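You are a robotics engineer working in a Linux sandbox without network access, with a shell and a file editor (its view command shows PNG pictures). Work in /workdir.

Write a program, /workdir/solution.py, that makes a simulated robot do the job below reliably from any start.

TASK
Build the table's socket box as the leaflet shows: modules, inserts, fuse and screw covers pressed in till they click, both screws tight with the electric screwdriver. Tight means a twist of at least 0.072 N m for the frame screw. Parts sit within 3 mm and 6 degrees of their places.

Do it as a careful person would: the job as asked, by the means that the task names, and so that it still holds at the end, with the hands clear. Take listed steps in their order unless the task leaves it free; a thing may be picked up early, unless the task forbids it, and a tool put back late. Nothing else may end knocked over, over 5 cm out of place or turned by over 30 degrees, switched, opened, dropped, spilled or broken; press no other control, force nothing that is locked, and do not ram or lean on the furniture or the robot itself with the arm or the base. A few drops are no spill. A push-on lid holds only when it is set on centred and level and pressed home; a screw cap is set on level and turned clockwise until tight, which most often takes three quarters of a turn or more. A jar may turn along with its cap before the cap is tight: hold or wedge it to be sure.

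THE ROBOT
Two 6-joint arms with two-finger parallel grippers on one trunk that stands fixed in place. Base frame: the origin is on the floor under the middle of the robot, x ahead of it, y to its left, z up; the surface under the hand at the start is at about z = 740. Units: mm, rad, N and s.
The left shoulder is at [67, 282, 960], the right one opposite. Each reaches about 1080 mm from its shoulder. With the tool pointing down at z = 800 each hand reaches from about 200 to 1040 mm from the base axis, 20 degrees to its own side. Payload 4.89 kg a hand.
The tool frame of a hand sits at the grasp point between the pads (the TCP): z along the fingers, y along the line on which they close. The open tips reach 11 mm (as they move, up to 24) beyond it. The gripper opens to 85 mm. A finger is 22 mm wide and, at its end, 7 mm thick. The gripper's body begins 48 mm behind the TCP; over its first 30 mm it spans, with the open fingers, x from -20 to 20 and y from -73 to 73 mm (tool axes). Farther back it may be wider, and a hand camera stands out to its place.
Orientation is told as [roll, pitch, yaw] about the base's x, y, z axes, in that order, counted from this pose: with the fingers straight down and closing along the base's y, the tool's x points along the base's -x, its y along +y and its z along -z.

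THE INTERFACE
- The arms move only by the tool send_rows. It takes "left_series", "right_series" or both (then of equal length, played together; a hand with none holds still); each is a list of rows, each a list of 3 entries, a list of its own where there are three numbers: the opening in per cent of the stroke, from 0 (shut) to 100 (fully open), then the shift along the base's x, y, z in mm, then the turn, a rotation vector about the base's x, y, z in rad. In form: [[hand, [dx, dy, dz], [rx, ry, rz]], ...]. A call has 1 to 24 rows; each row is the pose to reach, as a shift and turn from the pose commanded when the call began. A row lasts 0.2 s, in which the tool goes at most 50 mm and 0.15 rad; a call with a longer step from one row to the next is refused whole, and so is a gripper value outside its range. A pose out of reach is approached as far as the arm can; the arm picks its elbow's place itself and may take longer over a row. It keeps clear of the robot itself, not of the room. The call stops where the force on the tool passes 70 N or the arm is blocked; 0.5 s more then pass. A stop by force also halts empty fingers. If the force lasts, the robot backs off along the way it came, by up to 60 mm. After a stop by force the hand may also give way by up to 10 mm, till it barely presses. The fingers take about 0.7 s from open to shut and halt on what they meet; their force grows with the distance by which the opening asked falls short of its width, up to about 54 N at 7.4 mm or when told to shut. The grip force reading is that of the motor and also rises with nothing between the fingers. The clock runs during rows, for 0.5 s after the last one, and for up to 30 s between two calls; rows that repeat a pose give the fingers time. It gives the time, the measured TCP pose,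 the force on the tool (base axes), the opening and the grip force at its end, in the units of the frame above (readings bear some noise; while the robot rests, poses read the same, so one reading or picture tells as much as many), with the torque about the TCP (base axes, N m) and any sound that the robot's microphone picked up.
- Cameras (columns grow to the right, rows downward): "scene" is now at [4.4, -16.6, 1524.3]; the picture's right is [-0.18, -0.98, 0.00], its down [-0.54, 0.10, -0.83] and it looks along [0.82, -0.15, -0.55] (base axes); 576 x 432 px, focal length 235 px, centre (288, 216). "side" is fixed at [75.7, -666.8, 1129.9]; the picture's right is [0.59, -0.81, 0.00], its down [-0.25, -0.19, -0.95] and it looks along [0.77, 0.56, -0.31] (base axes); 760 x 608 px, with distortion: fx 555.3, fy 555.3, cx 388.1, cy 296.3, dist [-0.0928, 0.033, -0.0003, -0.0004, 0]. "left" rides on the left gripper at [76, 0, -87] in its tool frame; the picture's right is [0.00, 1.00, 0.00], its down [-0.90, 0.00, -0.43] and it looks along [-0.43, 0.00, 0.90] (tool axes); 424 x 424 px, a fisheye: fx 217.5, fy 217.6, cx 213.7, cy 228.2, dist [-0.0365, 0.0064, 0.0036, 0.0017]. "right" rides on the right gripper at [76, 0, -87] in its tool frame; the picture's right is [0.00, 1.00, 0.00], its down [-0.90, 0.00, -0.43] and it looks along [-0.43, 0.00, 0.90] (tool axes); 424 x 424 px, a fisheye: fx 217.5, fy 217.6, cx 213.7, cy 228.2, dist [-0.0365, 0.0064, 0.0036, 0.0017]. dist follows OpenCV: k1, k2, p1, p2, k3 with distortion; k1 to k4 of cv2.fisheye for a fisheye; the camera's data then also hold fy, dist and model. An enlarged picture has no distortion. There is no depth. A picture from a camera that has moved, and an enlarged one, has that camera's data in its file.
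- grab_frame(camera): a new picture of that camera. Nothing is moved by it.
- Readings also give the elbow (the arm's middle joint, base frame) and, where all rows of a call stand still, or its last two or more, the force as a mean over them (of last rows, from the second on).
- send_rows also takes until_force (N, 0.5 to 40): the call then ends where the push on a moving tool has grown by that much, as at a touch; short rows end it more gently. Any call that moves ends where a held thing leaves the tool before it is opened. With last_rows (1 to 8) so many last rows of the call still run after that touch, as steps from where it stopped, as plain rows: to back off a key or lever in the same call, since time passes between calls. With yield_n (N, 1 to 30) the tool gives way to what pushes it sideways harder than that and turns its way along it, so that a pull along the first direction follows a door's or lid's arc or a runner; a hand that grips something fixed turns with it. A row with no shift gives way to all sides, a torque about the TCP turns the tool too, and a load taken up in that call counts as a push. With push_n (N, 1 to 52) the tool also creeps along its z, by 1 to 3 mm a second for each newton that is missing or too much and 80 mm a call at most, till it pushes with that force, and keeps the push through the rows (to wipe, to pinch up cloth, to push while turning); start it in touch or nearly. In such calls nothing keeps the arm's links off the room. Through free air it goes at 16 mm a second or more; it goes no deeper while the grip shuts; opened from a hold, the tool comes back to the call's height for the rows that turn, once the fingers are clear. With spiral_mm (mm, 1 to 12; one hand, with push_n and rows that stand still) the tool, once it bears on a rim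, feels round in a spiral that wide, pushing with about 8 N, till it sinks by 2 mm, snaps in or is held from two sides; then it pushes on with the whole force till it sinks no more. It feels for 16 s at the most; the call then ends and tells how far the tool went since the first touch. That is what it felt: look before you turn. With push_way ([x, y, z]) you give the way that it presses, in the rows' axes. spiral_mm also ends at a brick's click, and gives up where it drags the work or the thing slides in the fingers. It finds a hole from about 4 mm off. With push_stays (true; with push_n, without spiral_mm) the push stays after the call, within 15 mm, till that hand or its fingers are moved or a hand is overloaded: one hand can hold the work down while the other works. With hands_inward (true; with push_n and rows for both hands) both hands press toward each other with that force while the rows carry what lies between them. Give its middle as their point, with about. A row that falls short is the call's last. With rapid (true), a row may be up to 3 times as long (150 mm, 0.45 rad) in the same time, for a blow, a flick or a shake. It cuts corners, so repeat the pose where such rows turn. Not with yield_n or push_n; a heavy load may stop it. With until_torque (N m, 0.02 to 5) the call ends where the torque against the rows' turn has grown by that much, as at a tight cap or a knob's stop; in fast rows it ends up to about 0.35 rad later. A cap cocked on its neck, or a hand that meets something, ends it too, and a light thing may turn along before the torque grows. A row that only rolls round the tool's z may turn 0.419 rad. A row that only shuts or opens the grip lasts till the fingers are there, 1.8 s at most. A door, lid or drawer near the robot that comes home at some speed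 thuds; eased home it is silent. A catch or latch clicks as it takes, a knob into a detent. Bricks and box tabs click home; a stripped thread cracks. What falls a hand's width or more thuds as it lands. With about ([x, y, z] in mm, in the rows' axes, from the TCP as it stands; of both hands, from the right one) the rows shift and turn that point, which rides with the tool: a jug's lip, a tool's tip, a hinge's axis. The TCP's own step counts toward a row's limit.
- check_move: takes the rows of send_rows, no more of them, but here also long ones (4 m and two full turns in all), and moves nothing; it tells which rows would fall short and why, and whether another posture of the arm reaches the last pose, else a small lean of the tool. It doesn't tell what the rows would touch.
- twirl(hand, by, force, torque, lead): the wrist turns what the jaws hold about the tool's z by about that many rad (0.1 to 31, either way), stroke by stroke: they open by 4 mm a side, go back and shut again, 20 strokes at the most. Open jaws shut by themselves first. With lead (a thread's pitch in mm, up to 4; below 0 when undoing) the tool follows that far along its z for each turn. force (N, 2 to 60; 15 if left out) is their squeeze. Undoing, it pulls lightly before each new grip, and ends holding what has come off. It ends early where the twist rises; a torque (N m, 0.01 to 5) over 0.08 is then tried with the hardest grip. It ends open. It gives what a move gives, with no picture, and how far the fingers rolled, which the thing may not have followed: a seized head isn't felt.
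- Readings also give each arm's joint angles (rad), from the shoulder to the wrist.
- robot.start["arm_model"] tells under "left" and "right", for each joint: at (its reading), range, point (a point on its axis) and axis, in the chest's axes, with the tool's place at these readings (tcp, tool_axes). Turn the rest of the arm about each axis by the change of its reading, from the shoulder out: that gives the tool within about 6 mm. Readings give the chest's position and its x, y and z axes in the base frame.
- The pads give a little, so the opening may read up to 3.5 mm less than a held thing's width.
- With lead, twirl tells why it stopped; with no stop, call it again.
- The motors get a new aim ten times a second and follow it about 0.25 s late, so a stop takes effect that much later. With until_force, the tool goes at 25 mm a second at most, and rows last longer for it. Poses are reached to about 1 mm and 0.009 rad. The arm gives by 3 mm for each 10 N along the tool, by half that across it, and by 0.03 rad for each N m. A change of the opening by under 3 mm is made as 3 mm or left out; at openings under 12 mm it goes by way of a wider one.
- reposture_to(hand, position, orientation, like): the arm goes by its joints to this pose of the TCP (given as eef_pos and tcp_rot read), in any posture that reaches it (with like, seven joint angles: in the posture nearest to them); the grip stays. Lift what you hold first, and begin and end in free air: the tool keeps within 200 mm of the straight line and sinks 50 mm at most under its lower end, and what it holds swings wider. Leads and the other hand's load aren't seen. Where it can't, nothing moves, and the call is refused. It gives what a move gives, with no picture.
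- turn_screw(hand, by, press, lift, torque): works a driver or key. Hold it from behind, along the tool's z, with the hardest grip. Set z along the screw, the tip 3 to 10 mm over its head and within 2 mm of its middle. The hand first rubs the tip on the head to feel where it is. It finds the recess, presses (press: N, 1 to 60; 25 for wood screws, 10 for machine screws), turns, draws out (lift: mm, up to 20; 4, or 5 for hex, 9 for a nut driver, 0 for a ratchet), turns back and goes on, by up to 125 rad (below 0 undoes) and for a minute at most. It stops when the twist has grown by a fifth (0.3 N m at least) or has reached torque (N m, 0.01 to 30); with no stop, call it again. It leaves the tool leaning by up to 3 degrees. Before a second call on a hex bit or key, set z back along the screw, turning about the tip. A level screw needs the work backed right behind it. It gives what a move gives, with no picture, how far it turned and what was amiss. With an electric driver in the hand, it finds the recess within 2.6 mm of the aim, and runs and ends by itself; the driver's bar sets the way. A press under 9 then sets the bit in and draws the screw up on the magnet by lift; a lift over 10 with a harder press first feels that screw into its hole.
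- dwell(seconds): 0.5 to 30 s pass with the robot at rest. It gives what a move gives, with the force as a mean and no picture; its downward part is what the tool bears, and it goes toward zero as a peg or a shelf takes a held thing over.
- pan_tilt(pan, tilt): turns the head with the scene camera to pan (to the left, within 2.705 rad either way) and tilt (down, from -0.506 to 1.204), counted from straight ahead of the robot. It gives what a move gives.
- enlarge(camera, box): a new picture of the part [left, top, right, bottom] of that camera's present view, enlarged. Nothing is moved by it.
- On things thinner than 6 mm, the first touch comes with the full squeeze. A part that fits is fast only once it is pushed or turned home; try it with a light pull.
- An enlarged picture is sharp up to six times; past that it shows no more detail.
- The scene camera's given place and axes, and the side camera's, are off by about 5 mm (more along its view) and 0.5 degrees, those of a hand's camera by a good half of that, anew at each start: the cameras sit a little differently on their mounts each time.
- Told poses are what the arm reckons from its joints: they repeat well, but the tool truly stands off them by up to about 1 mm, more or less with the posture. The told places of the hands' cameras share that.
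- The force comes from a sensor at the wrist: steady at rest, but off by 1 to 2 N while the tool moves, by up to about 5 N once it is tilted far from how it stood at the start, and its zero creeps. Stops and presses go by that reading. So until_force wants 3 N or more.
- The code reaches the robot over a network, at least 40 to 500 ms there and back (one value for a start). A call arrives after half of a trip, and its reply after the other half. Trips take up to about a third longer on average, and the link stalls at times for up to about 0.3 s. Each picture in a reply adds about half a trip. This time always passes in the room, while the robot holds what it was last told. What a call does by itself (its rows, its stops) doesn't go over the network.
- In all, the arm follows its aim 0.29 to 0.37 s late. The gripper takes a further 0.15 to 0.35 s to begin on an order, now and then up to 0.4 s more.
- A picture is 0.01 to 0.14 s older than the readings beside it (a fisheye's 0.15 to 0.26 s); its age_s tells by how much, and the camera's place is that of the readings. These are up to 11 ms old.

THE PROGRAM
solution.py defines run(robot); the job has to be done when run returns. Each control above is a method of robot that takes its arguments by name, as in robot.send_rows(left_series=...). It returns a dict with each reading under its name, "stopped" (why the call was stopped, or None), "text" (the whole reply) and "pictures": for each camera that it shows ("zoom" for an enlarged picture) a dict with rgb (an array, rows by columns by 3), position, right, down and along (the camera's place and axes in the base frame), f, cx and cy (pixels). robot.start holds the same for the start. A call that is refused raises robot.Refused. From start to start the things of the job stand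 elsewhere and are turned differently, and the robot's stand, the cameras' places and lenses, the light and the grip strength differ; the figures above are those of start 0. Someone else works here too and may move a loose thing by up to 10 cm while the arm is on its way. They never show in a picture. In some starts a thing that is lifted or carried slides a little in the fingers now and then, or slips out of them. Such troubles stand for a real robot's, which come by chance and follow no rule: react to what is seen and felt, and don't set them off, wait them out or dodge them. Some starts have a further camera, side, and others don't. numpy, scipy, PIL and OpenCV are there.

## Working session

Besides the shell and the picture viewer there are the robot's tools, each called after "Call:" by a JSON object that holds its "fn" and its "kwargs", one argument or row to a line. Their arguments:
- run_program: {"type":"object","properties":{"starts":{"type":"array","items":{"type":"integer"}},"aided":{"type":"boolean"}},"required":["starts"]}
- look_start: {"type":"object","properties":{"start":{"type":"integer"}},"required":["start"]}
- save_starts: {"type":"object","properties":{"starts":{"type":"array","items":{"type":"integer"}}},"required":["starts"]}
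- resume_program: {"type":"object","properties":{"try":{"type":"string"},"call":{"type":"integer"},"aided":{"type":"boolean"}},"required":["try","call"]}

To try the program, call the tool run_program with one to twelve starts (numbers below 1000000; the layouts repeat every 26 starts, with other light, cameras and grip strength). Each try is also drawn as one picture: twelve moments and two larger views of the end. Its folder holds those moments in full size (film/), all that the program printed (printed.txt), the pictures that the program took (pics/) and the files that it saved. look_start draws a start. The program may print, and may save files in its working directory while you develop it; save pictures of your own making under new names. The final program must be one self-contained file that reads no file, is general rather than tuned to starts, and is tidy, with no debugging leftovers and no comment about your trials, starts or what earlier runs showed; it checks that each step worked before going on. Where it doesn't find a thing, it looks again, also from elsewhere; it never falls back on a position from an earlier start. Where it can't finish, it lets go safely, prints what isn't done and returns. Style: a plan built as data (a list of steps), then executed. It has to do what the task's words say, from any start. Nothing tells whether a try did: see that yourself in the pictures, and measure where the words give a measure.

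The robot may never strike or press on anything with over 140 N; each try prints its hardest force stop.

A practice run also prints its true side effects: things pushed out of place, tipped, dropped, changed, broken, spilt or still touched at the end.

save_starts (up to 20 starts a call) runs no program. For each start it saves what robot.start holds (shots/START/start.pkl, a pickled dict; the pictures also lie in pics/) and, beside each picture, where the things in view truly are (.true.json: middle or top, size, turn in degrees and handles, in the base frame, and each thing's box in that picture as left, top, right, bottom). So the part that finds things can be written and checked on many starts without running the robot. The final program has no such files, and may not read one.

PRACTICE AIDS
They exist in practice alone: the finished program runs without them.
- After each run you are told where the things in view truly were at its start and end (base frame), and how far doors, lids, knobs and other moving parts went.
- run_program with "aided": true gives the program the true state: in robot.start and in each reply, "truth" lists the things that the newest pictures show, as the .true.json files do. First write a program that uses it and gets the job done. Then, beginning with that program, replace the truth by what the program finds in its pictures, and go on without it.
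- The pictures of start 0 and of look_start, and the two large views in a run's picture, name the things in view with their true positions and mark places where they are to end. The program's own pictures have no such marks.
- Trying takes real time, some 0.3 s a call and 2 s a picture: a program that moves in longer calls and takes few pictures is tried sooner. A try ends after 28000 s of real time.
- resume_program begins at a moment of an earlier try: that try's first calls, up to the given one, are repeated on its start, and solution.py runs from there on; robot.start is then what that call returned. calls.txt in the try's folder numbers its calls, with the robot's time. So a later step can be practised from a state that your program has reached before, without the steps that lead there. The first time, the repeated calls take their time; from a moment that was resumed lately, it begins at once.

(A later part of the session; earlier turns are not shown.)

Call:
{"fn": "run_program", "kwargs": {
  "starts": [158,159,160,161,162,163,164,165,166,167,168,169],
  "aided": false
}}

```text
start 158: the program ran to its end; ended at 2299 s after 1039 calls; force stops 0; side effects: none; picture: runs/108_start158/film.png
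truly, at the start (base frame, mm): socket box housing middle [809.0, -59.0, 760.0], turned -87.0 degrees; power inlet middle [946.0, -172.0, 753.0], turned 34.0 degrees; cable grommet middle [816.0, -545.0, 753.0], turned 95.0 degrees; trim frame middle [710.0, -100.0, 745.0], turned -90.0 degrees; switch module middle [726.0, 185.0, 763.0], turned -118.0 degrees; mains module middle [962.0, 56.0, 762.0], turned -17.0 degrees; mains module middle [793.0, 338.0, 762.0], turned 81.0 degrees; charger module middle [1004.0, 316.0, 762.0], turned -125.0 degrees; grey jack carrier middle [800.0, 234.0, 762.0], turned 92.0 degrees; beige jack carrier middle [952.0, -23.0, 762.0], turned -5.0 degrees; blue network insert middle [658.0, -595.0, 747.0], turned -86.0 degrees; yellow network insert middle [652.0, -146.0, 747.0], turned 46.0 degrees; purple video insert middle [653.0, -259.0, 747.0], turned 77.0 degrees; green audio insert middle [707.0, -419.0, 747.0], turned 54.0 degrees; fuse carrier middle [805.0, -494.0, 746.0], turned -163.0 degrees; frame screw middle [645.0, -45.0, 744.0], turned 137.0 degrees
truly, at the end (base frame, mm): socket box housing middle [809.0, -60.0, 760.0], turned -87.0 degrees; power inlet middle [799.0, 113.0, 767.0], turned 93.0 degrees; cable grommet middle [819.0, -234.0, 767.0], turned -87.0 degrees; trim frame middle [809.0, -60.0, 785.0], turned -87.0 degrees; switch module middle [802.0, 62.0, 771.0], turned -87.0 degrees; mains module middle [805.0, 13.0, 770.0], turned -86.0 degrees; mains module middle [808.0, -36.0, 770.0], turned -87.0 degrees; charger module middle [810.0, -85.0, 770.0], turned 93.0 degrees; grey jack carrier middle [813.0, -134.0, 770.0], turned -87.0 degrees; beige jack carrier middle [816.0, -183.0, 770.0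], turned -86.0 degrees; blue network insert middle [813.0, -123.0, 782.0], turned -88.0 degrees; yellow network insert middle [814.0, -144.0, 782.0], turned -87.0 degrees; purple video insert middle [815.0, -172.0, 782.0], turned -86.0 degrees; green audio insert middle [817.0, -193.0, 782.0], turned -86.0 degrees; fuse carrier middle [802.0, 51.0, 784.0], turned -166.0 degrees; frame screw middle [818.0, -215.0, 785.0], turned 110.0 degrees
fit in the inlet: the right arm did not get through (stopped in row 6 (right hand): the held thing left the tool; the commanded pose is now the measured one)
fit carrier the grey carrier: the right arm did not get through (stopped in row 20 (right hand): the held thing left the tool; the commanded pose is now the measured one)
The socket box is built.

start 159: the program ran to its end; ended at 2541 s after 1089 calls; force stops 0; side effects: none; picture: runs/108_start159/film.png
truly, at the start (base frame, mm): socket box housing middle [865.0, 67.0, 760.0], turned 86.0 degrees; power inlet middle [690.0, -316.0, 753.0], turned 99.0 degrees; cable grommet middle [985.0, 26.0, 753.0], turned 126.0 degrees; trim frame middle [715.0, 81.0, 745.0], turned -88.0 degrees; switch module middle [811.0, 404.0, 763.0], turned -111.0 degrees; mains module middle [670.0, 369.0, 762.0], turned 57.0 degrees; mains module middle [774.0, 576.0, 762.0], turned 11.0 degrees; charger module middle [826.0, 322.0, 762.0], turned 136.0 degrees; grey jack carrier middle [953.0, 323.0, 762.0], turned 33.0 degrees; beige jack carrier middle [1043.0, 446.0, 762.0], turned -47.0 degrees; blue network insert middle [929.0, -354.0, 747.0], turned 39.0 degrees; yellow network insert middle [933.0, -297.0, 747.0], turned 155.0 degrees; purple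 video insert middle [732.0, -137.0, 747.0], turned 151.0 degrees; green audio insert middle [787.0, -41.0, 747.0], turned 177.0 degrees; fuse carrier middle [652.0, -88.0, 746.0], turned -141.0 degrees; screw cover middle [676.0, -413.0, 745.0], turned 156.0 degrees
truly, at the end (base frame, mm): socket box housing middle [865.0, 67.0, 760.0], turned 85.0 degrees; power inlet middle [851.0, -105.0, 767.0], turned -95.0 degrees; cable grommet middle [879.0, 240.0, 767.0], turned 85.0 degrees; trim frame middle [865.0, 68.0, 785.0], turned -95.0 degrees; switch module middle [855.0, -55.0, 771.0], turned 85.0 degrees; mains module middle [859.0, -6.0, 770.0], turned 85.0 degrees; mains module middle [863.0, 43.0, 770.0], turned -94.0 degrees; charger module middle [867.0, 92.0, 770.0], turned 86.0 degrees; grey jack carrier middle [871.0, 140.0, 770.0], turned 85.0 degrees; beige jack carrier middle [875.0, 189.0, 770.0], turned 85.0 degrees; blue network insert middle [870.0, 130.0, 782.0], turned 85.0 degrees; yellow network insert middle [872.0, 151.0, 782.0], turned 87.0 degrees; purple video insert middle [874.0, 179.0, 782.0], turned 86.0 degrees; green audio insert middle [876.0, 200.0, 782.0], turned 85.0 degrees; fuse carrier middle [856.0, -44.0, 784.0], turned 160.0 degrees; screw cover middle [852.0, -87.0, 797.0], turned -111.0 degrees
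fit in the grommet: the grommet is not where it was
The socket box is built.

start 160: the program ran to its end; ended at 1969 s after 924 calls; force stops 0; side effects: none; picture: runs/108_start160/film.png
truly, at the start (base frame, mm): socket box housing middle [831.0, -35.0, 760.0], turned -89.0 degrees; power inlet middle [713.0, -422.0, 753.0], turned 106.0 degrees; cable grommet middle [1006.0, -28.0, 753.0], turned -12.0 degrees; trim frame middle [702.0, 71.0, 745.0], turned -82.0 degrees; switch module middle [950.0, 147.0, 763.0], turned -178.0 degrees; mains module middle [775.0, 350.0, 762.0], turned 153.0 degrees; mains module middle [906.0, 387.0, 762.0], turned -160.0 degrees; charger module middle [986.0, 373.0, 762.0], turned -88.0 degrees; grey jack carrier middle [857.0, 206.0, 762.0], turned 28.0 degrees; beige jack carrier middle [969.0, 241.0, 762.0], turned -8.0 degrees; blue network insert middle [734.0, -493.0, 747.0], turned 10.0 degrees; yellow network insert middle [664.0, -450.0, 747.0], turned 174.0 degrees; purple video insert middle [888.0, -422.0, 747.0], turned 175.0 degrees; green audio insert middle [767.0, -425.0, 747.0], turned -169.0 degrees; fuse carrier middle [652.0, -293.0, 746.0], turned 151.0 degrees; screw cover middle [750.0, -346.0, 745.0], turned -36.0 degrees
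truly, at the end (base frame, mm): socket box housing middle [831.0, -32.0, 760.0], turned -89.0 degrees; power inlet middle [828.0, 141.0, 767.0], turned 91.0 degrees; cable grommet middle [834.0, -206.0, 767.0], turned -89.0 degrees; trim frame middle [830.0, -32.0, 785.0], turned -89.0 degrees; switch module middle [829.0, 90.0, 772.0], turned -89.0 degrees; mains module middle [830.0, 41.0, 770.0], turned 91.0 degrees; mains module middle [830.0, -8.0, 770.0], turned 91.0 degrees; charger module middle [831.0, -57.0, 770.0], turned -89.0 degrees; grey jack carrier middle [832.0, -106.0, 770.0], turned -89.0 degrees; beige jack carrier middle [833.0, -155.0, 770.0], turned -89.0 degrees; blue network insert middle [832.0, -95.0, 782.0], turned -88.0 degrees; yellow network insert middle [832.0, -116.0, 782.0], turned -89.0 degrees; purple video insert middle [833.0, -144.0, 782.0], turned -89.0 degrees; green audio insert middle [833.0, -165.0, 782.0], turned -89.0 degrees; fuse carrier middle [829.0, 79.0, 784.0], turned -149.0 degrees; screw cover middle [828.0, 123.0, 797.0], turned -139.0 degrees
fit carrier the grey carrier: the blue insert is not where it was
The socket box is built.

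start 161: the program ran to its end; ended at 1933 s after 965 calls; force stops 0; side effects: none; picture: runs/108_start161/film.png
truly, at the start (base frame, mm): socket box housing middle [811.0, -48.0, 760.0], turned -96.0 degrees; power inlet middle [736.0, -331.0, 753.0], turned 111.0 degrees; cable grommet middle [926.0, -140.0, 753.0], turned -71.0 degrees; trim frame middle [701.0, -32.0, 745.0], turned -88.0 degrees; switch module middle [910.0, 160.0, 763.0], turned 161.0 degrees; mains module middle [932.0, 29.0, 762.0], turned 122.0 degrees; mains module middle [808.0, 285.0, 762.0], turned -163.0 degrees; charger module middle [749.0, 421.0, 762.0], turned 76.0 degrees; grey jack carrier middle [707.0, 285.0, 762.0], turned 101.0 degrees; beige jack carrier middle [982.0, 314.0, 762.0], turned -47.0 degrees; blue network insert middle [888.0, -188.0, 747.0], turned 123.0 degrees; yellow network insert middle [707.0, -276.0, 747.0], turned -119.0 degrees; purple video insert middle [659.0, -292.0, 747.0], turned 28.0 degrees; green audio insert middle [774.0, -560.0, 747.0], turned 161.0 degrees; fuse carrier middle [757.0, -512.0, 746.0], turned -59.0 degrees; frame screw middle [691.0, -440.0, 744.0], turned 167.0 degrees
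truly, at the end (base frame, mm): socket box housing middle [811.0, -50.0, 760.0], turned -97.0 degrees; power inlet middle [830.0, 122.0, 767.0], turned 83.0 degrees; cable grommet middle [791.0, -223.0, 767.0], turned -97.0 degrees; trim frame middle [811.0, -50.0, 785.0], turned -97.0 degrees; switch module middle [825.0, 71.0, 771.0], turned -97.0 degrees; mains module middle [814.0, -26.0, 770.0], turned 84.0 degrees; mains module middle [819.0, 23.0, 770.0], turned 84.0 degrees; charger module middle [808.0, -75.0, 770.0], turned 83.0 degrees; grey jack carrier middle [802.0, -123.0, 770.0], turned -97.0 degrees; beige jack carrier middle [797.0, -172.0, 770.0], turned -97.0 degrees; blue network insert middle [804.0, -113.0, 782.0], turned -97.0 degrees; yellow network insert middle [801.0, -134.0, 782.0], turned -96.0 degrees; purple video insert middle [798.0, -162.0, 782.0], turned -97.0 degrees; green audio insert middle [796.0, -183.0, 782.0], turned -97.0 degrees; fuse carrier middle [824.0, 60.0, 784.0], turned -82.0 degrees; frame screw middle [793.0, -204.0, 785.0], turned 88.0 degrees
fit in the switch: the switch is not where it was
The socket box is built.

start 162: the program ran to its end; ended at 1883 s after 961 calls; force stops 0; side effects: none; picture: runs/108_start162/film.png
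truly, at the start (base frame, mm): socket box housing middle [796.0, 59.0, 760.0], turned -94.0 degrees; power inlet middle [922.0, -59.0, 753.0], turned 177.0 degrees; cable grommet middle [709.0, -197.0, 753.0], turned -30.0 degrees; trim frame middle [710.0, 50.0, 745.0], turned -90.0 degrees; switch module middle [854.0, 348.0, 763.0], turned -163.0 degrees; mains module middle [669.0, 453.0, 762.0], turned 22.0 degrees; mains module middle [919.0, 504.0, 762.0], turned -17.0 degrees; charger module middle [888.0, 236.0, 762.0], turned 167.0 degrees; grey jack carrier middle [756.0, 309.0, 762.0], turned 27.0 degrees; beige jack carrier middle [751.0, 417.0, 762.0], turned -163.0 degrees; blue network insert middle [657.0, -360.0, 747.0], turned 164.0 degrees; yellow network insert middle [653.0, 29.0, 747.0], turned 171.0 degrees; purple video insert middle [746.0, -362.0, 747.0], turned 128.0 degrees; green audio insert middle [909.0, -5.0, 747.0], turned -148.0 degrees; fuse carrier middle [729.0, -267.0, 746.0], turned 6.0 degrees; frame screw middle [655.0, -110.0, 744.0], turned -58.0 degrees
truly, at the end (base frame, mm): socket box housing middle [795.0, 59.0, 760.0], turned -94.0 degrees; power inlet middle [807.0, 232.0, 767.0], turned 86.0 degrees; cable grommet middle [784.0, -114.0, 767.0], turned -94.0 degrees; trim frame middle [796.0, 59.0, 785.0], turned 86.0 degrees; switch module middle [803.0, 182.0, 771.0], turned -94.0 degrees; mains module middle [800.0, 133.0, 770.0], turned -94.0 degrees; mains module middle [797.0, 84.0, 770.0], turned -94.0 degrees; charger module middle [794.0, 35.0, 770.0], turned 86.0 degrees; grey jack carrier middle [791.0, -14.0, 770.0], turned -94.0 degrees; beige jack carrier middle [787.0, -63.0, 770.0], turned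 -94.0 degrees; blue network insert middle [791.0, -4.0, 782.0], turned -93.0 degrees; yellow network insert middle [790.0, -24.0, 782.0], turned -93.0 degrees; purple video insert middle [788.0, -52.0, 782.0], turned -94.0 degrees; green audio insert middle [787.0, -73.0, 782.0], turned -94.0 degrees; fuse carrier middle [803.0, 171.0, 784.0], turned -78.0 degrees; frame screw middle [785.0, -95.0, 785.0], turned 68.0 degrees
fit carrier the beige carrier: the right arm did not get through (stopped in row 5 (right hand): the held thing left the tool; the commanded pose is now the measured one)
The socket box is built.

start 163: the program ran to its end; ended at 1821 s after 899 calls; force stops 0; side effects: none; picture: runs/108_start163/film.png
truly, at the start (base frame, mm): socket box housing middle [797.0, -79.0, 760.0], turned -88.0 degrees; power inlet middle [697.0, -376.0, 753.0], turned 156.0 degrees; cable grommet middle [914.0, -336.0, 753.0], turned -57.0 degrees; trim frame middle [684.0, -103.0, 745.0], turned 95.0 degrees; switch module middle [905.0, 184.0, 763.0], turned 35.0 degrees; mains module middle [800.0, 305.0, 762.0], turned 14.0 degrees; mains module middle [923.0, 326.0, 762.0], turned 16.0 degrees; charger module middle [935.0, 97.0, 762.0], turned -63.0 degrees; grey jack carrier middle [725.0, 309.0, 762.0], turned -108.0 degrees; beige jack carrier middle [698.0, 152.0, 762.0], turned -161.0 degrees; blue network insert middle [861.0, -565.0, 747.0], turned 145.0 degrees; yellow network insert middle [877.0, -414.0, 747.0], turned 51.0 degrees; purple video insert middle [718.0, -522.0, 747.0], turned 17.0 degrees; green audio insert middle [918.0, -202.0, 747.0], turned 69.0 degrees; fuse carrier middle [769.0, -463.0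, 746.0], turned 77.0 degrees; screw cover middle [761.0, -337.0, 745.0], turned 128.0 degrees
truly, at the end (base frame, mm): socket box housing middle [795.0, -80.0, 760.0], turned -88.0 degrees; power inlet middle [789.0, 93.0, 767.0], turned 92.0 degrees; cable grommet middle [801.0, -253.0, 767.0], turned -88.0 degrees; trim frame middle [796.0, -80.0, 785.0], turned 92.0 degrees; switch module middle [791.0, 42.0, 771.0], turned -88.0 degrees; mains module middle [793.0, -7.0, 770.0], turned -88.0 degrees; mains module middle [795.0, -56.0, 770.0], turned -88.0 degrees; charger module middle [796.0, -105.0, 770.0], turned -88.0 degrees; grey jack carrier middle [798.0, -154.0, 770.0], turned -88.0 degrees; beige jack carrier middle [800.0, -202.0, 770.0], turned -88.0 degrees; blue network insert middle [798.0, -143.0, 782.0], turned -88.0 degrees; yellow network insert middle [798.0, -164.0, 782.0], turned -90.0 degrees; purple video insert middle [799.0, -192.0, 782.0], turned 92.0 degrees; green audio insert middle [800.0, -213.0, 782.0], turned -89.0 degrees; fuse carrier middle [791.0, 31.0, 784.0], turned -73.0 degrees; screw cover middle [801.0, -235.0, 796.0], turned -134.0 degrees
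The socket box is built.

start 164: the program ran to its end; ended at 2338 s after 975 calls; force stops 0; side effects: none; picture: runs/108_start164/film.png
truly, at the start (base frame, mm): socket box housing middle [782.0, 17.0, 760.0], turned 78.0 degrees; power inlet middle [735.0, -316.0, 753.0], turned 14.0 degrees; cable grommet middle [910.0, -397.0, 753.0], turned -100.0 degrees; trim frame middle [655.0, 40.0, 745.0], turned -85.0 degrees; switch module middle [852.0, 258.0, 763.0], turned -145.0 degrees; mains module middle [693.0, 500.0, 762.0], turned 21.0 degrees; mains module middle [870.0, 498.0, 762.0], turned 80.0 degrees; charger module middle [799.0, 396.0, 762.0], turned 11.0 degrees; grey jack carrier middle [925.0, 311.0, 762.0], turned -89.0 degrees; beige jack carrier middle [748.0, 273.0, 762.0], turned -45.0 degrees; blue network insert middle [886.0, -103.0, 747.0], turned -162.0 degrees; yellow network insert middle [760.0, -422.0, 747.0], turned 97.0 degrees; purple video insert middle [674.0, -425.0, 747.0], turned -173.0 degrees; green audio insert middle [769.0, -265.0, 747.0], turned 12.0 degrees; fuse carrier middle [977.0, -184.0, 746.0], turned -165.0 degrees; screw cover middle [758.0, -218.0, 745.0], turned -6.0 degrees
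truly, at the end (base frame, mm): socket box housing middle [782.0, 16.0, 760.0], turned 78.0 degrees; power inlet middle [745.0, -153.0, 767.0], turned -102.0 degrees; trim frame middle [782.0, 16.0, 785.0], turned -102.0 degrees; switch module middle [756.0, -103.0, 771.0], turned 77.0 degrees; mains module middle [766.0, -55.0, 770.0], turned -102.0 degrees; mains module middle [777.0, -8.0, 770.0], turned -103.0 degrees; charger module middle [787.0, 40.0, 770.0], turned -102.0 degrees; grey jack carrier middle [798.0, 88.0, 770.0], turned 78.0 degrees; beige jack carrier middle [808.0, 136.0, 770.0], turned 78.0 degrees; blue network insert middle [795.0, 78.0, 782.0], turned -103.0 degrees; yellow network insert middle [800.0, 98.0, 782.0], turned -103.0 degrees; purple video insert middle [806.0, 126.0, 782.0], turned -103.0 degrees; green audio insert middle [810.0, 146.0, 782.0], turned 78.0 degrees; fuse carrier middle [758.0, -93.0, 784.0], turned 136.0 degrees; screw cover middle [815.0, 167.0, 797.0], turned -72.0 degrees; frame screw middle [749.0, -135.0, 785.0], turned 83.0 degrees
The socket box is built.

start 165: the program ran to its end; ended at 1929 s after 904 calls; force stops 0; side effects: none; picture: runs/108_start165/film.png
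truly, at the start (base frame, mm): socket box housing middle [830.0, 100.0, 760.0], turned -90.0 degrees; power inlet middle [900.0, -25.0, 753.0], turned 106.0 degrees; cable grommet middle [683.0, -248.0, 753.0], turned -3.0 degrees; trim frame middle [710.0, 100.0, 745.0], turned -90.0 degrees; switch module middle [766.0, 374.0, 763.0], turned 75.0 degrees; mains module middle [945.0, 163.0, 762.0], turned 178.0 degrees; mains module middle [1033.0, 467.0, 762.0], turned 101.0 degrees; charger module middle [931.0, 34.0, 762.0], turned 171.0 degrees; grey jack carrier middle [672.0, 426.0, 762.0], turned 96.0 degrees; beige jack carrier middle [665.0, 342.0, 762.0], turned -14.0 degrees; blue network insert middle [691.0, -322.0, 747.0], turned -101.0 degrees; yellow network insert middle [754.0, -224.0, 747.0], turned -178.0 degrees; purple video insert middle [680.0, -127.0, 747.0], turned 170.0 degrees; green audio insert middle [875.0, -320.0, 747.0], turned 24.0 degrees; fuse carrier middle [643.0, -174.0, 746.0], turned -149.0 degrees; frame screw middle [624.0, -226.0, 743.0], turned 157.0 degrees
truly, at the end (base frame, mm): socket box housing middle [829.0, 100.0, 760.0], turned -90.0 degrees; power inlet middle [829.0, 273.0, 767.0], turned 90.0 degrees; cable grommet middle [829.0, -74.0, 767.0], turned -90.0 degrees; trim frame middle [829.0, 100.0, 785.0], turned -90.0 degrees; switch module middle [829.0, 222.0, 771.0], turned -90.0 degrees; mains module middle [829.0, 124.0, 770.0], turned 90.0 degrees; mains module middle [829.0, 173.0, 770.0], turned 90.0 degrees; charger module middle [829.0, 75.0, 770.0], turned 90.0 degrees; grey jack carrier middle [829.0, 26.0, 770.0], turned -90.0 degrees; beige jack carrier middle [829.0, -23.0, 770.0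], turned -90.0 degrees; blue network insert middle [829.0, 37.0, 782.0], turned 90.0 degrees; yellow network insert middle [829.0, 16.0, 782.0], turned -91.0 degrees; purple video insert middle [829.0, -12.0, 782.0], turned 90.0 degrees; green audio insert middle [829.0, -33.0, 782.0], turned -89.0 degrees; fuse carrier middle [829.0, 211.0, 784.0], turned 74.0 degrees; frame screw middle [829.0, -55.0, 785.0], turned 115.0 degrees
fit in the mains 1: the mains 1 is not where it was
The socket box is built.

start 166: the program ran to its end; ended at 2283 s after 1029 calls; force stops 0; side effects: none; picture: runs/108_start166/film.png
truly, at the start (base frame, mm): socket box housing middle [868.0, -61.0, 760.0], turned -107.0 degrees; power inlet middle [677.0, -366.0, 753.0], turned 74.0 degrees; cable grommet middle [765.0, -387.0, 753.0], turned -14.0 degrees; trim frame middle [710.0, -50.0, 745.0], turned -90.0 degrees; switch module middle [676.0, 417.0, 763.0], turned 154.0 degrees; mains module middle [797.0, 247.0, 762.0], turned 100.0 degrees; mains module middle [840.0, 403.0, 762.0], turned -117.0 degrees; charger module middle [876.0, 285.0, 762.0], turned 56.0 degrees; grey jack carrier middle [678.0, 284.0, 762.0], turned 29.0 degrees; beige jack carrier middle [823.0, 168.0, 762.0], turned -112.0 degrees; blue network insert middle [756.0, -457.0, 747.0], turned 135.0 degrees; yellow network insert middle [764.0, -91.0, 747.0], turned 80.0 degrees; purple video insert middle [688.0, -295.0, 747.0], turned -53.0 degrees; green audio insert middle [681.0, -463.0, 747.0], turned 9.0 degrees; fuse carrier middle [862.0, -438.0, 746.0], turned 128.0 degrees; frame screw middle [722.0, -353.0, 744.0], turned 41.0 degrees
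truly, at the end (base frame, mm): socket box housing middle [868.0, -61.0, 760.0], turned -107.0 degrees; power inlet middle [918.0, 105.0, 767.0], turned 73.0 degrees; cable grommet middle [819.0, -227.0, 767.0], turned -106.0 degrees; trim frame middle [868.0, -61.0, 785.0], turned -107.0 degrees; switch module middle [903.0, 56.0, 771.0], turned -107.0 degrees; mains module middle [889.0, 10.0, 770.0], turned 74.0 degrees; mains module middle [875.0, -37.0, 770.0], turned -107.0 degrees; charger module middle [861.0, -84.0, 770.0], turned 73.0 degrees; grey jack carrier middle [847.0, -131.0, 770.0], turned -106.0 degrees; beige jack carrier middle [833.0, -178.0, 770.0], turned -107.0 degrees; blue network insert middle [850.0, -121.0, 782.0], turned -107.0 degrees; yellow network insert middle [844.0, -141.0, 782.0], turned 74.0 degrees; purple video insert middle [836.0, -168.0, 782.0], turned 74.0 degrees; green audio insert middle [830.0, -188.0, 782.0], turned -104.0 degrees; fuse carrier middle [900.0, 46.0, 784.0], turned -91.0 degrees; frame screw middle [913.0, 88.0, 785.0], turned 32.0 degrees
fit carrier the grey carrier: the pockets of the grey carrier can't be told apart
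fit carrier the grey carrier: the grey carrier is not where it was
The socket box is built.

start 167: the program ran to its end; ended at 1827 s after 871 calls; force stops 0; side effects: none; picture: runs/108_start167/film.png
truly, at the start (base frame, mm): socket box housing middle [831.0, 51.0, 760.0], turned -92.0 degrees; power inlet middle [995.0, -2.0, 753.0], turned -53.0 degrees; cable grommet middle [662.0, -221.0, 753.0], turned 67.0 degrees; trim frame middle [675.0, 171.0, 745.0], turned 89.0 degrees; switch module middle [965.0, 292.0, 763.0], turned 137.0 degrees; mains module middle [834.0, 276.0, 762.0], turned 95.0 degrees; mains module middle [998.0, 188.0, 762.0], turned 70.0 degrees; charger module middle [927.0, 488.0, 762.0], turned -50.0 degrees; grey jack carrier middle [739.0, 447.0, 762.0], turned -51.0 degrees; beige jack carrier middle [851.0, 367.0, 762.0], turned -85.0 degrees; blue network insert middle [822.0, -369.0, 747.0], turned 34.0 degrees; yellow network insert middle [922.0, -121.0, 747.0], turned -80.0 degrees; purple video insert middle [772.0, -269.0, 747.0], turned 21.0 degrees; green audio insert middle [722.0, -71.0, 747.0], turned -39.0 degrees; fuse carrier middle [744.0, -329.0, 746.0], turned -92.0 degrees; frame screw middle [627.0, -117.0, 744.0], turned -164.0 degrees
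truly, at the end (base frame, mm): socket box housing middle [832.0, 51.0, 760.0], turned -92.0 degrees; power inlet middle [838.0, 224.0, 767.0], turned 88.0 degrees; cable grommet middle [825.0, -122.0, 767.0], turned -92.0 degrees; trim frame middle [832.0, 51.0, 785.0], turned 88.0 degrees; switch module middle [836.0, 174.0, 771.0], turned -92.0 degrees; mains module middle [833.0, 76.0, 770.0], turned 88.0 degrees; mains module middle [835.0, 125.0, 770.0], turned 88.0 degrees; charger module middle [831.0, 27.0, 770.0], turned -92.0 degrees; grey jack carrier middle [829.0, -22.0, 770.0], turned -92.0 degrees; beige jack carrier middle [827.0, -71.0, 770.0], turned -92.0 degrees; blue network insert middle [829.0, -12.0, 782.0], turned 88.0 degrees; yellow network insert middle [829.0, -33.0, 782.0], turned 87.0 degrees; purple video insert middle [828.0, -61.0, 782.0], turned -92.0 degrees; green audio insert middle [827.0, -82.0, 782.0], turned -90.0 degrees; fuse carrier middle [836.0, 163.0, 784.0], turned -153.0 degrees; frame screw middle [826.0, -104.0, 785.0], turned 84.0 degrees
fit cover the cover 1: the cover 1 is not where it was
The socket box is built.

start 168: the program ran to its end; ended at 2284 s after 1065 calls; force stops 0; side effects: none; picture: runs/108_start168/film.png
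truly, at the start (base frame, mm): socket box housing middle [838.0, 79.0, 760.0], turned -88.0 degrees; power inlet middle [647.0, -462.0, 753.0], turned -84.0 degrees; cable grommet middle [997.0, -358.0, 753.0], turned -169.0 degrees; trim frame middle [696.0, 136.0, 745.0], turned -92.0 degrees; switch module middle [742.0, 421.0, 763.0], turned -146.0 degrees; mains module middle [819.0, 404.0, 762.0], turned -94.0 degrees; mains module middle [952.0, 439.0, 762.0], turned 69.0 degrees; charger module middle [938.0, 98.0, 762.0], turned -132.0 degrees; grey jack carrier middle [651.0, 433.0, 762.0], turned 149.0 degrees; beige jack carrier middle [898.0, 322.0, 762.0], turned 93.0 degrees; blue network insert middle [899.0, -320.0, 747.0], turned -1.0 degrees; yellow network insert middle [735.0, -219.0, 747.0], turned -68.0 degrees; purple video insert middle [753.0, -142.0, 747.0], turned 173.0 degrees; green audio insert middle [734.0, -347.0, 747.0], turned -5.0 degrees; fuse carrier middle [664.0, -327.0, 746.0], turned -91.0 degrees; frame screw middle [775.0, 19.0, 744.0], turned -126.0 degrees
truly, at the end (base frame, mm): socket box housing middle [835.0, 77.0, 760.0], turned -87.0 degrees; power inlet middle [828.0, 251.0, 767.0], turned 93.0 degrees; cable grommet middle [843.0, -95.0, 767.0], turned -87.0 degrees; trim frame middle [836.0, 78.0, 785.0], turned -87.0 degrees; switch module middle [830.0, 200.0, 772.0], turned -88.0 degrees; mains module middle [834.0, 102.0, 770.0], turned 92.0 degrees; mains module middle [832.0, 151.0, 770.0], turned -87.0 degrees; charger module middle [836.0, 53.0, 770.0], turned -88.0 degrees; grey jack carrier middle [839.0, 4.0, 770.0], turned -87.0 degrees; beige jack carrier middle [841.0, -45.0, 770.0],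 turned -87.0 degrees; blue network insert middle [838.0, 15.0, 782.0], turned -88.0 degrees; yellow network insert middle [839.0, -6.0, 782.0], turned -88.0 degrees; purple video insert middle [840.0, -34.0, 782.0], turned -86.0 degrees; green audio insert middle [841.0, -55.0, 782.0], turned -85.0 degrees; fuse carrier middle [830.0, 189.0, 784.0], turned -173.0 degrees; frame screw middle [842.0, -77.0, 785.0], turned 88.0 degrees
fit in the frame: the left arm did not get through (stopped in row 7 (left hand): the held thing left the tool; the commanded pose is now the measured one)
fit in the frame: the left arm did not get through (stopped in row 3 (left hand): the held thing left the tool; the commanded pose is now the measured one)
The socket box is built.

start 169: the program ran to its end; ended at 2125 s after 965 calls; force stops 0; side effects: none; picture: runs/108_start169/film.png
truly, at the start (base frame, mm): socket box housing middle [836.0, 3.0, 760.0], turned -92.0 degrees; power inlet middle [655.0, -305.0, 753.0], turned 28.0 degrees; cable grommet middle [738.0, -291.0, 753.0], turned -125.0 degrees; trim frame middle [673.0, -5.0, 745.0], turned -86.0 degrees; switch module middle [671.0, 236.0, 763.0], turned -155.0 degrees; mains module middle [928.0, 268.0, 762.0], turned -30.0 degrees; mains module middle [1036.0, 366.0, 762.0], turned -56.0 degrees; charger module middle [867.0, 349.0, 762.0], turned -109.0 degrees; grey jack carrier middle [756.0, 373.0, 762.0], turned 19.0 degrees; beige jack carrier middle [925.0, 88.0, 762.0], turned -35.0 degrees; blue network insert middle [881.0, -321.0, 747.0], turned 97.0 degrees; yellow network insert middle [973.0, -351.0, 747.0], turned -51.0 degrees; purple video insert middle [943.0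, -180.0, 747.0], turned 96.0 degrees; green audio insert middle [741.0, -232.0, 747.0], turned -52.0 degrees; fuse carrier middle [956.0, -30.0, 746.0], turned 4.0 degrees; frame screw middle [945.0, 20.0, 744.0], turned 123.0 degrees
truly, at the end (base frame, mm): socket box housing middle [836.0, 4.0, 760.0], turned -93.0 degrees; power inlet middle [845.0, 178.0, 767.0], turned 87.0 degrees; cable grommet middle [827.0, -169.0, 767.0], turned -93.0 degrees; trim frame middle [836.0, 5.0, 785.0], turned -93.0 degrees; switch module middle [842.0, 127.0, 772.0], turned -93.0 degrees; mains module middle [840.0, 78.0, 770.0], turned -93.0 degrees; mains module middle [837.0, 29.0, 770.0], turned -93.0 degrees; charger module middle [835.0, -20.0, 770.0], turned 87.0 degrees; grey jack carrier middle [832.0, -69.0, 770.0], turned -93.0 degrees; beige jack carrier middle [830.0, -118.0, 770.0], turned -93.0 degrees; blue network insert middle [833.0, -59.0, 782.0], turned -93.0 degrees; yellow network insert middle [832.0, -79.0, 782.0], turned -92.0 degrees; purple video insert middle [830.0, -107.0, 782.0], turned 87.0 degrees; green audio insert middle [829.0, -128.0, 782.0], turned -92.0 degrees; fuse carrier middle [842.0, 116.0, 784.0], turned -171.0 degrees; frame screw middle [844.0, 159.0, 785.0], turned 5.0 degrees
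fit in the inlet: the inlet is not where it was
The socket box is built.
```

```bash
cd /workdir; cmp solution.py runs/108_start169/solution.py && echo "same as the file that ran"; grep -n "open(\|np.load\|pickle\|truth\|note(" solution.py; cat runs/108_start1*/printed.txt | grep -c "left the tool"; grep -l "left the tool" runs/108_start1*/printed.txt; cat runs/108_start1*/printed.txt | grep -c "not where it was"; python3 - <<'EOF'
import cv2,numpy as np,glob
ims=[]
for s in range(158,170):
    e=cv2.imread(sorted(glob.glob(f'runs/108_start{s}/film/*.png'))[-1]); h,w=e.shape[:2]
    c=cv2.resize(e[int(h*0.30):int(h*0.68),int(w*0.27):int(w*0.77)],(500,285),interpolation=cv2.INTER_CUBIC)
    cv2.putText(c,str(s),(4,20),0,0.7,(0,255,255),2); ims.append(c)
cv2.imwrite('pics/ends.png',np.vstack([np.hstack(ims[i:i+3]) for i in range(0,12,3)]))
EOF
```

```text
same as the file that ran
5
runs/108_start158/printed.txt
runs/108_start162/printed.txt
runs/108_start168/printed.txt
7
```

View /workdir/pics/ends.png

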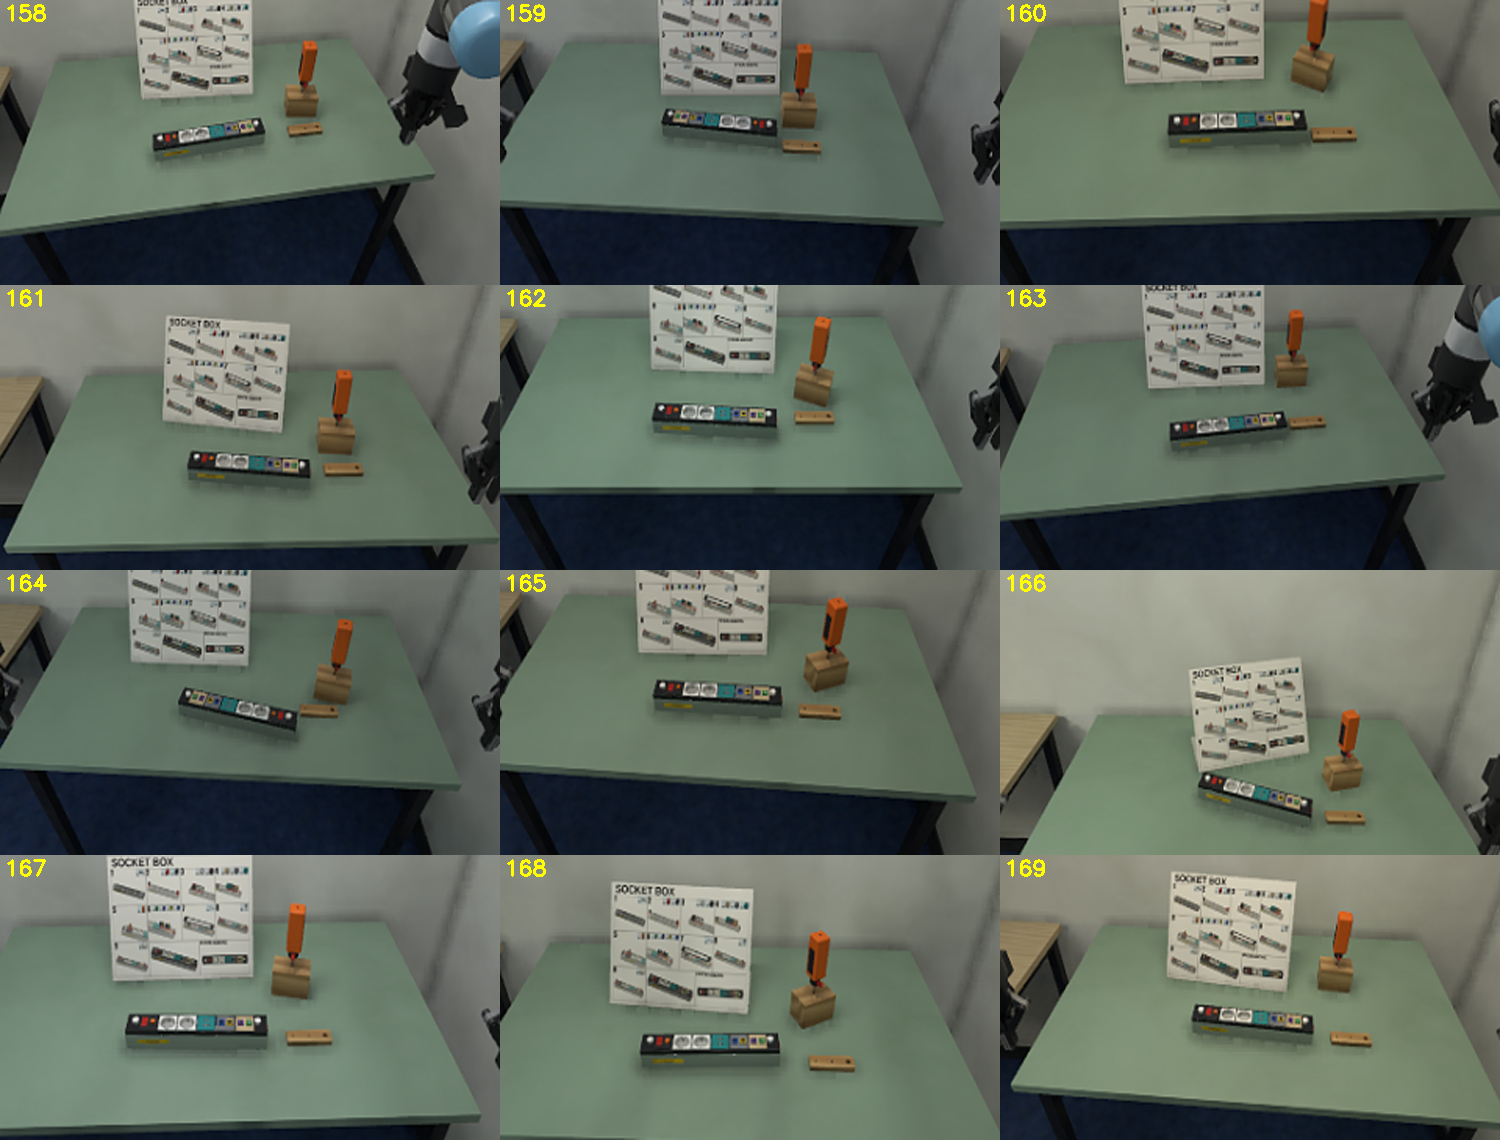

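```bash
cd /workdir && cmp solution.py dev/final_108.py && echo "identical to final_108" && python3 -m py_compile solution.py && echo compiles && wc -l solution.py && grep -nE "open\(|pickle|np\.load|imread|imwrite|truth|np\.save" solution.py; ls -dt */ | head
```

```text
identical to final_108
compiles
2675 solution.py
__pycache__/
runs/
dev/
pics/
src/
shots/
start0/
```

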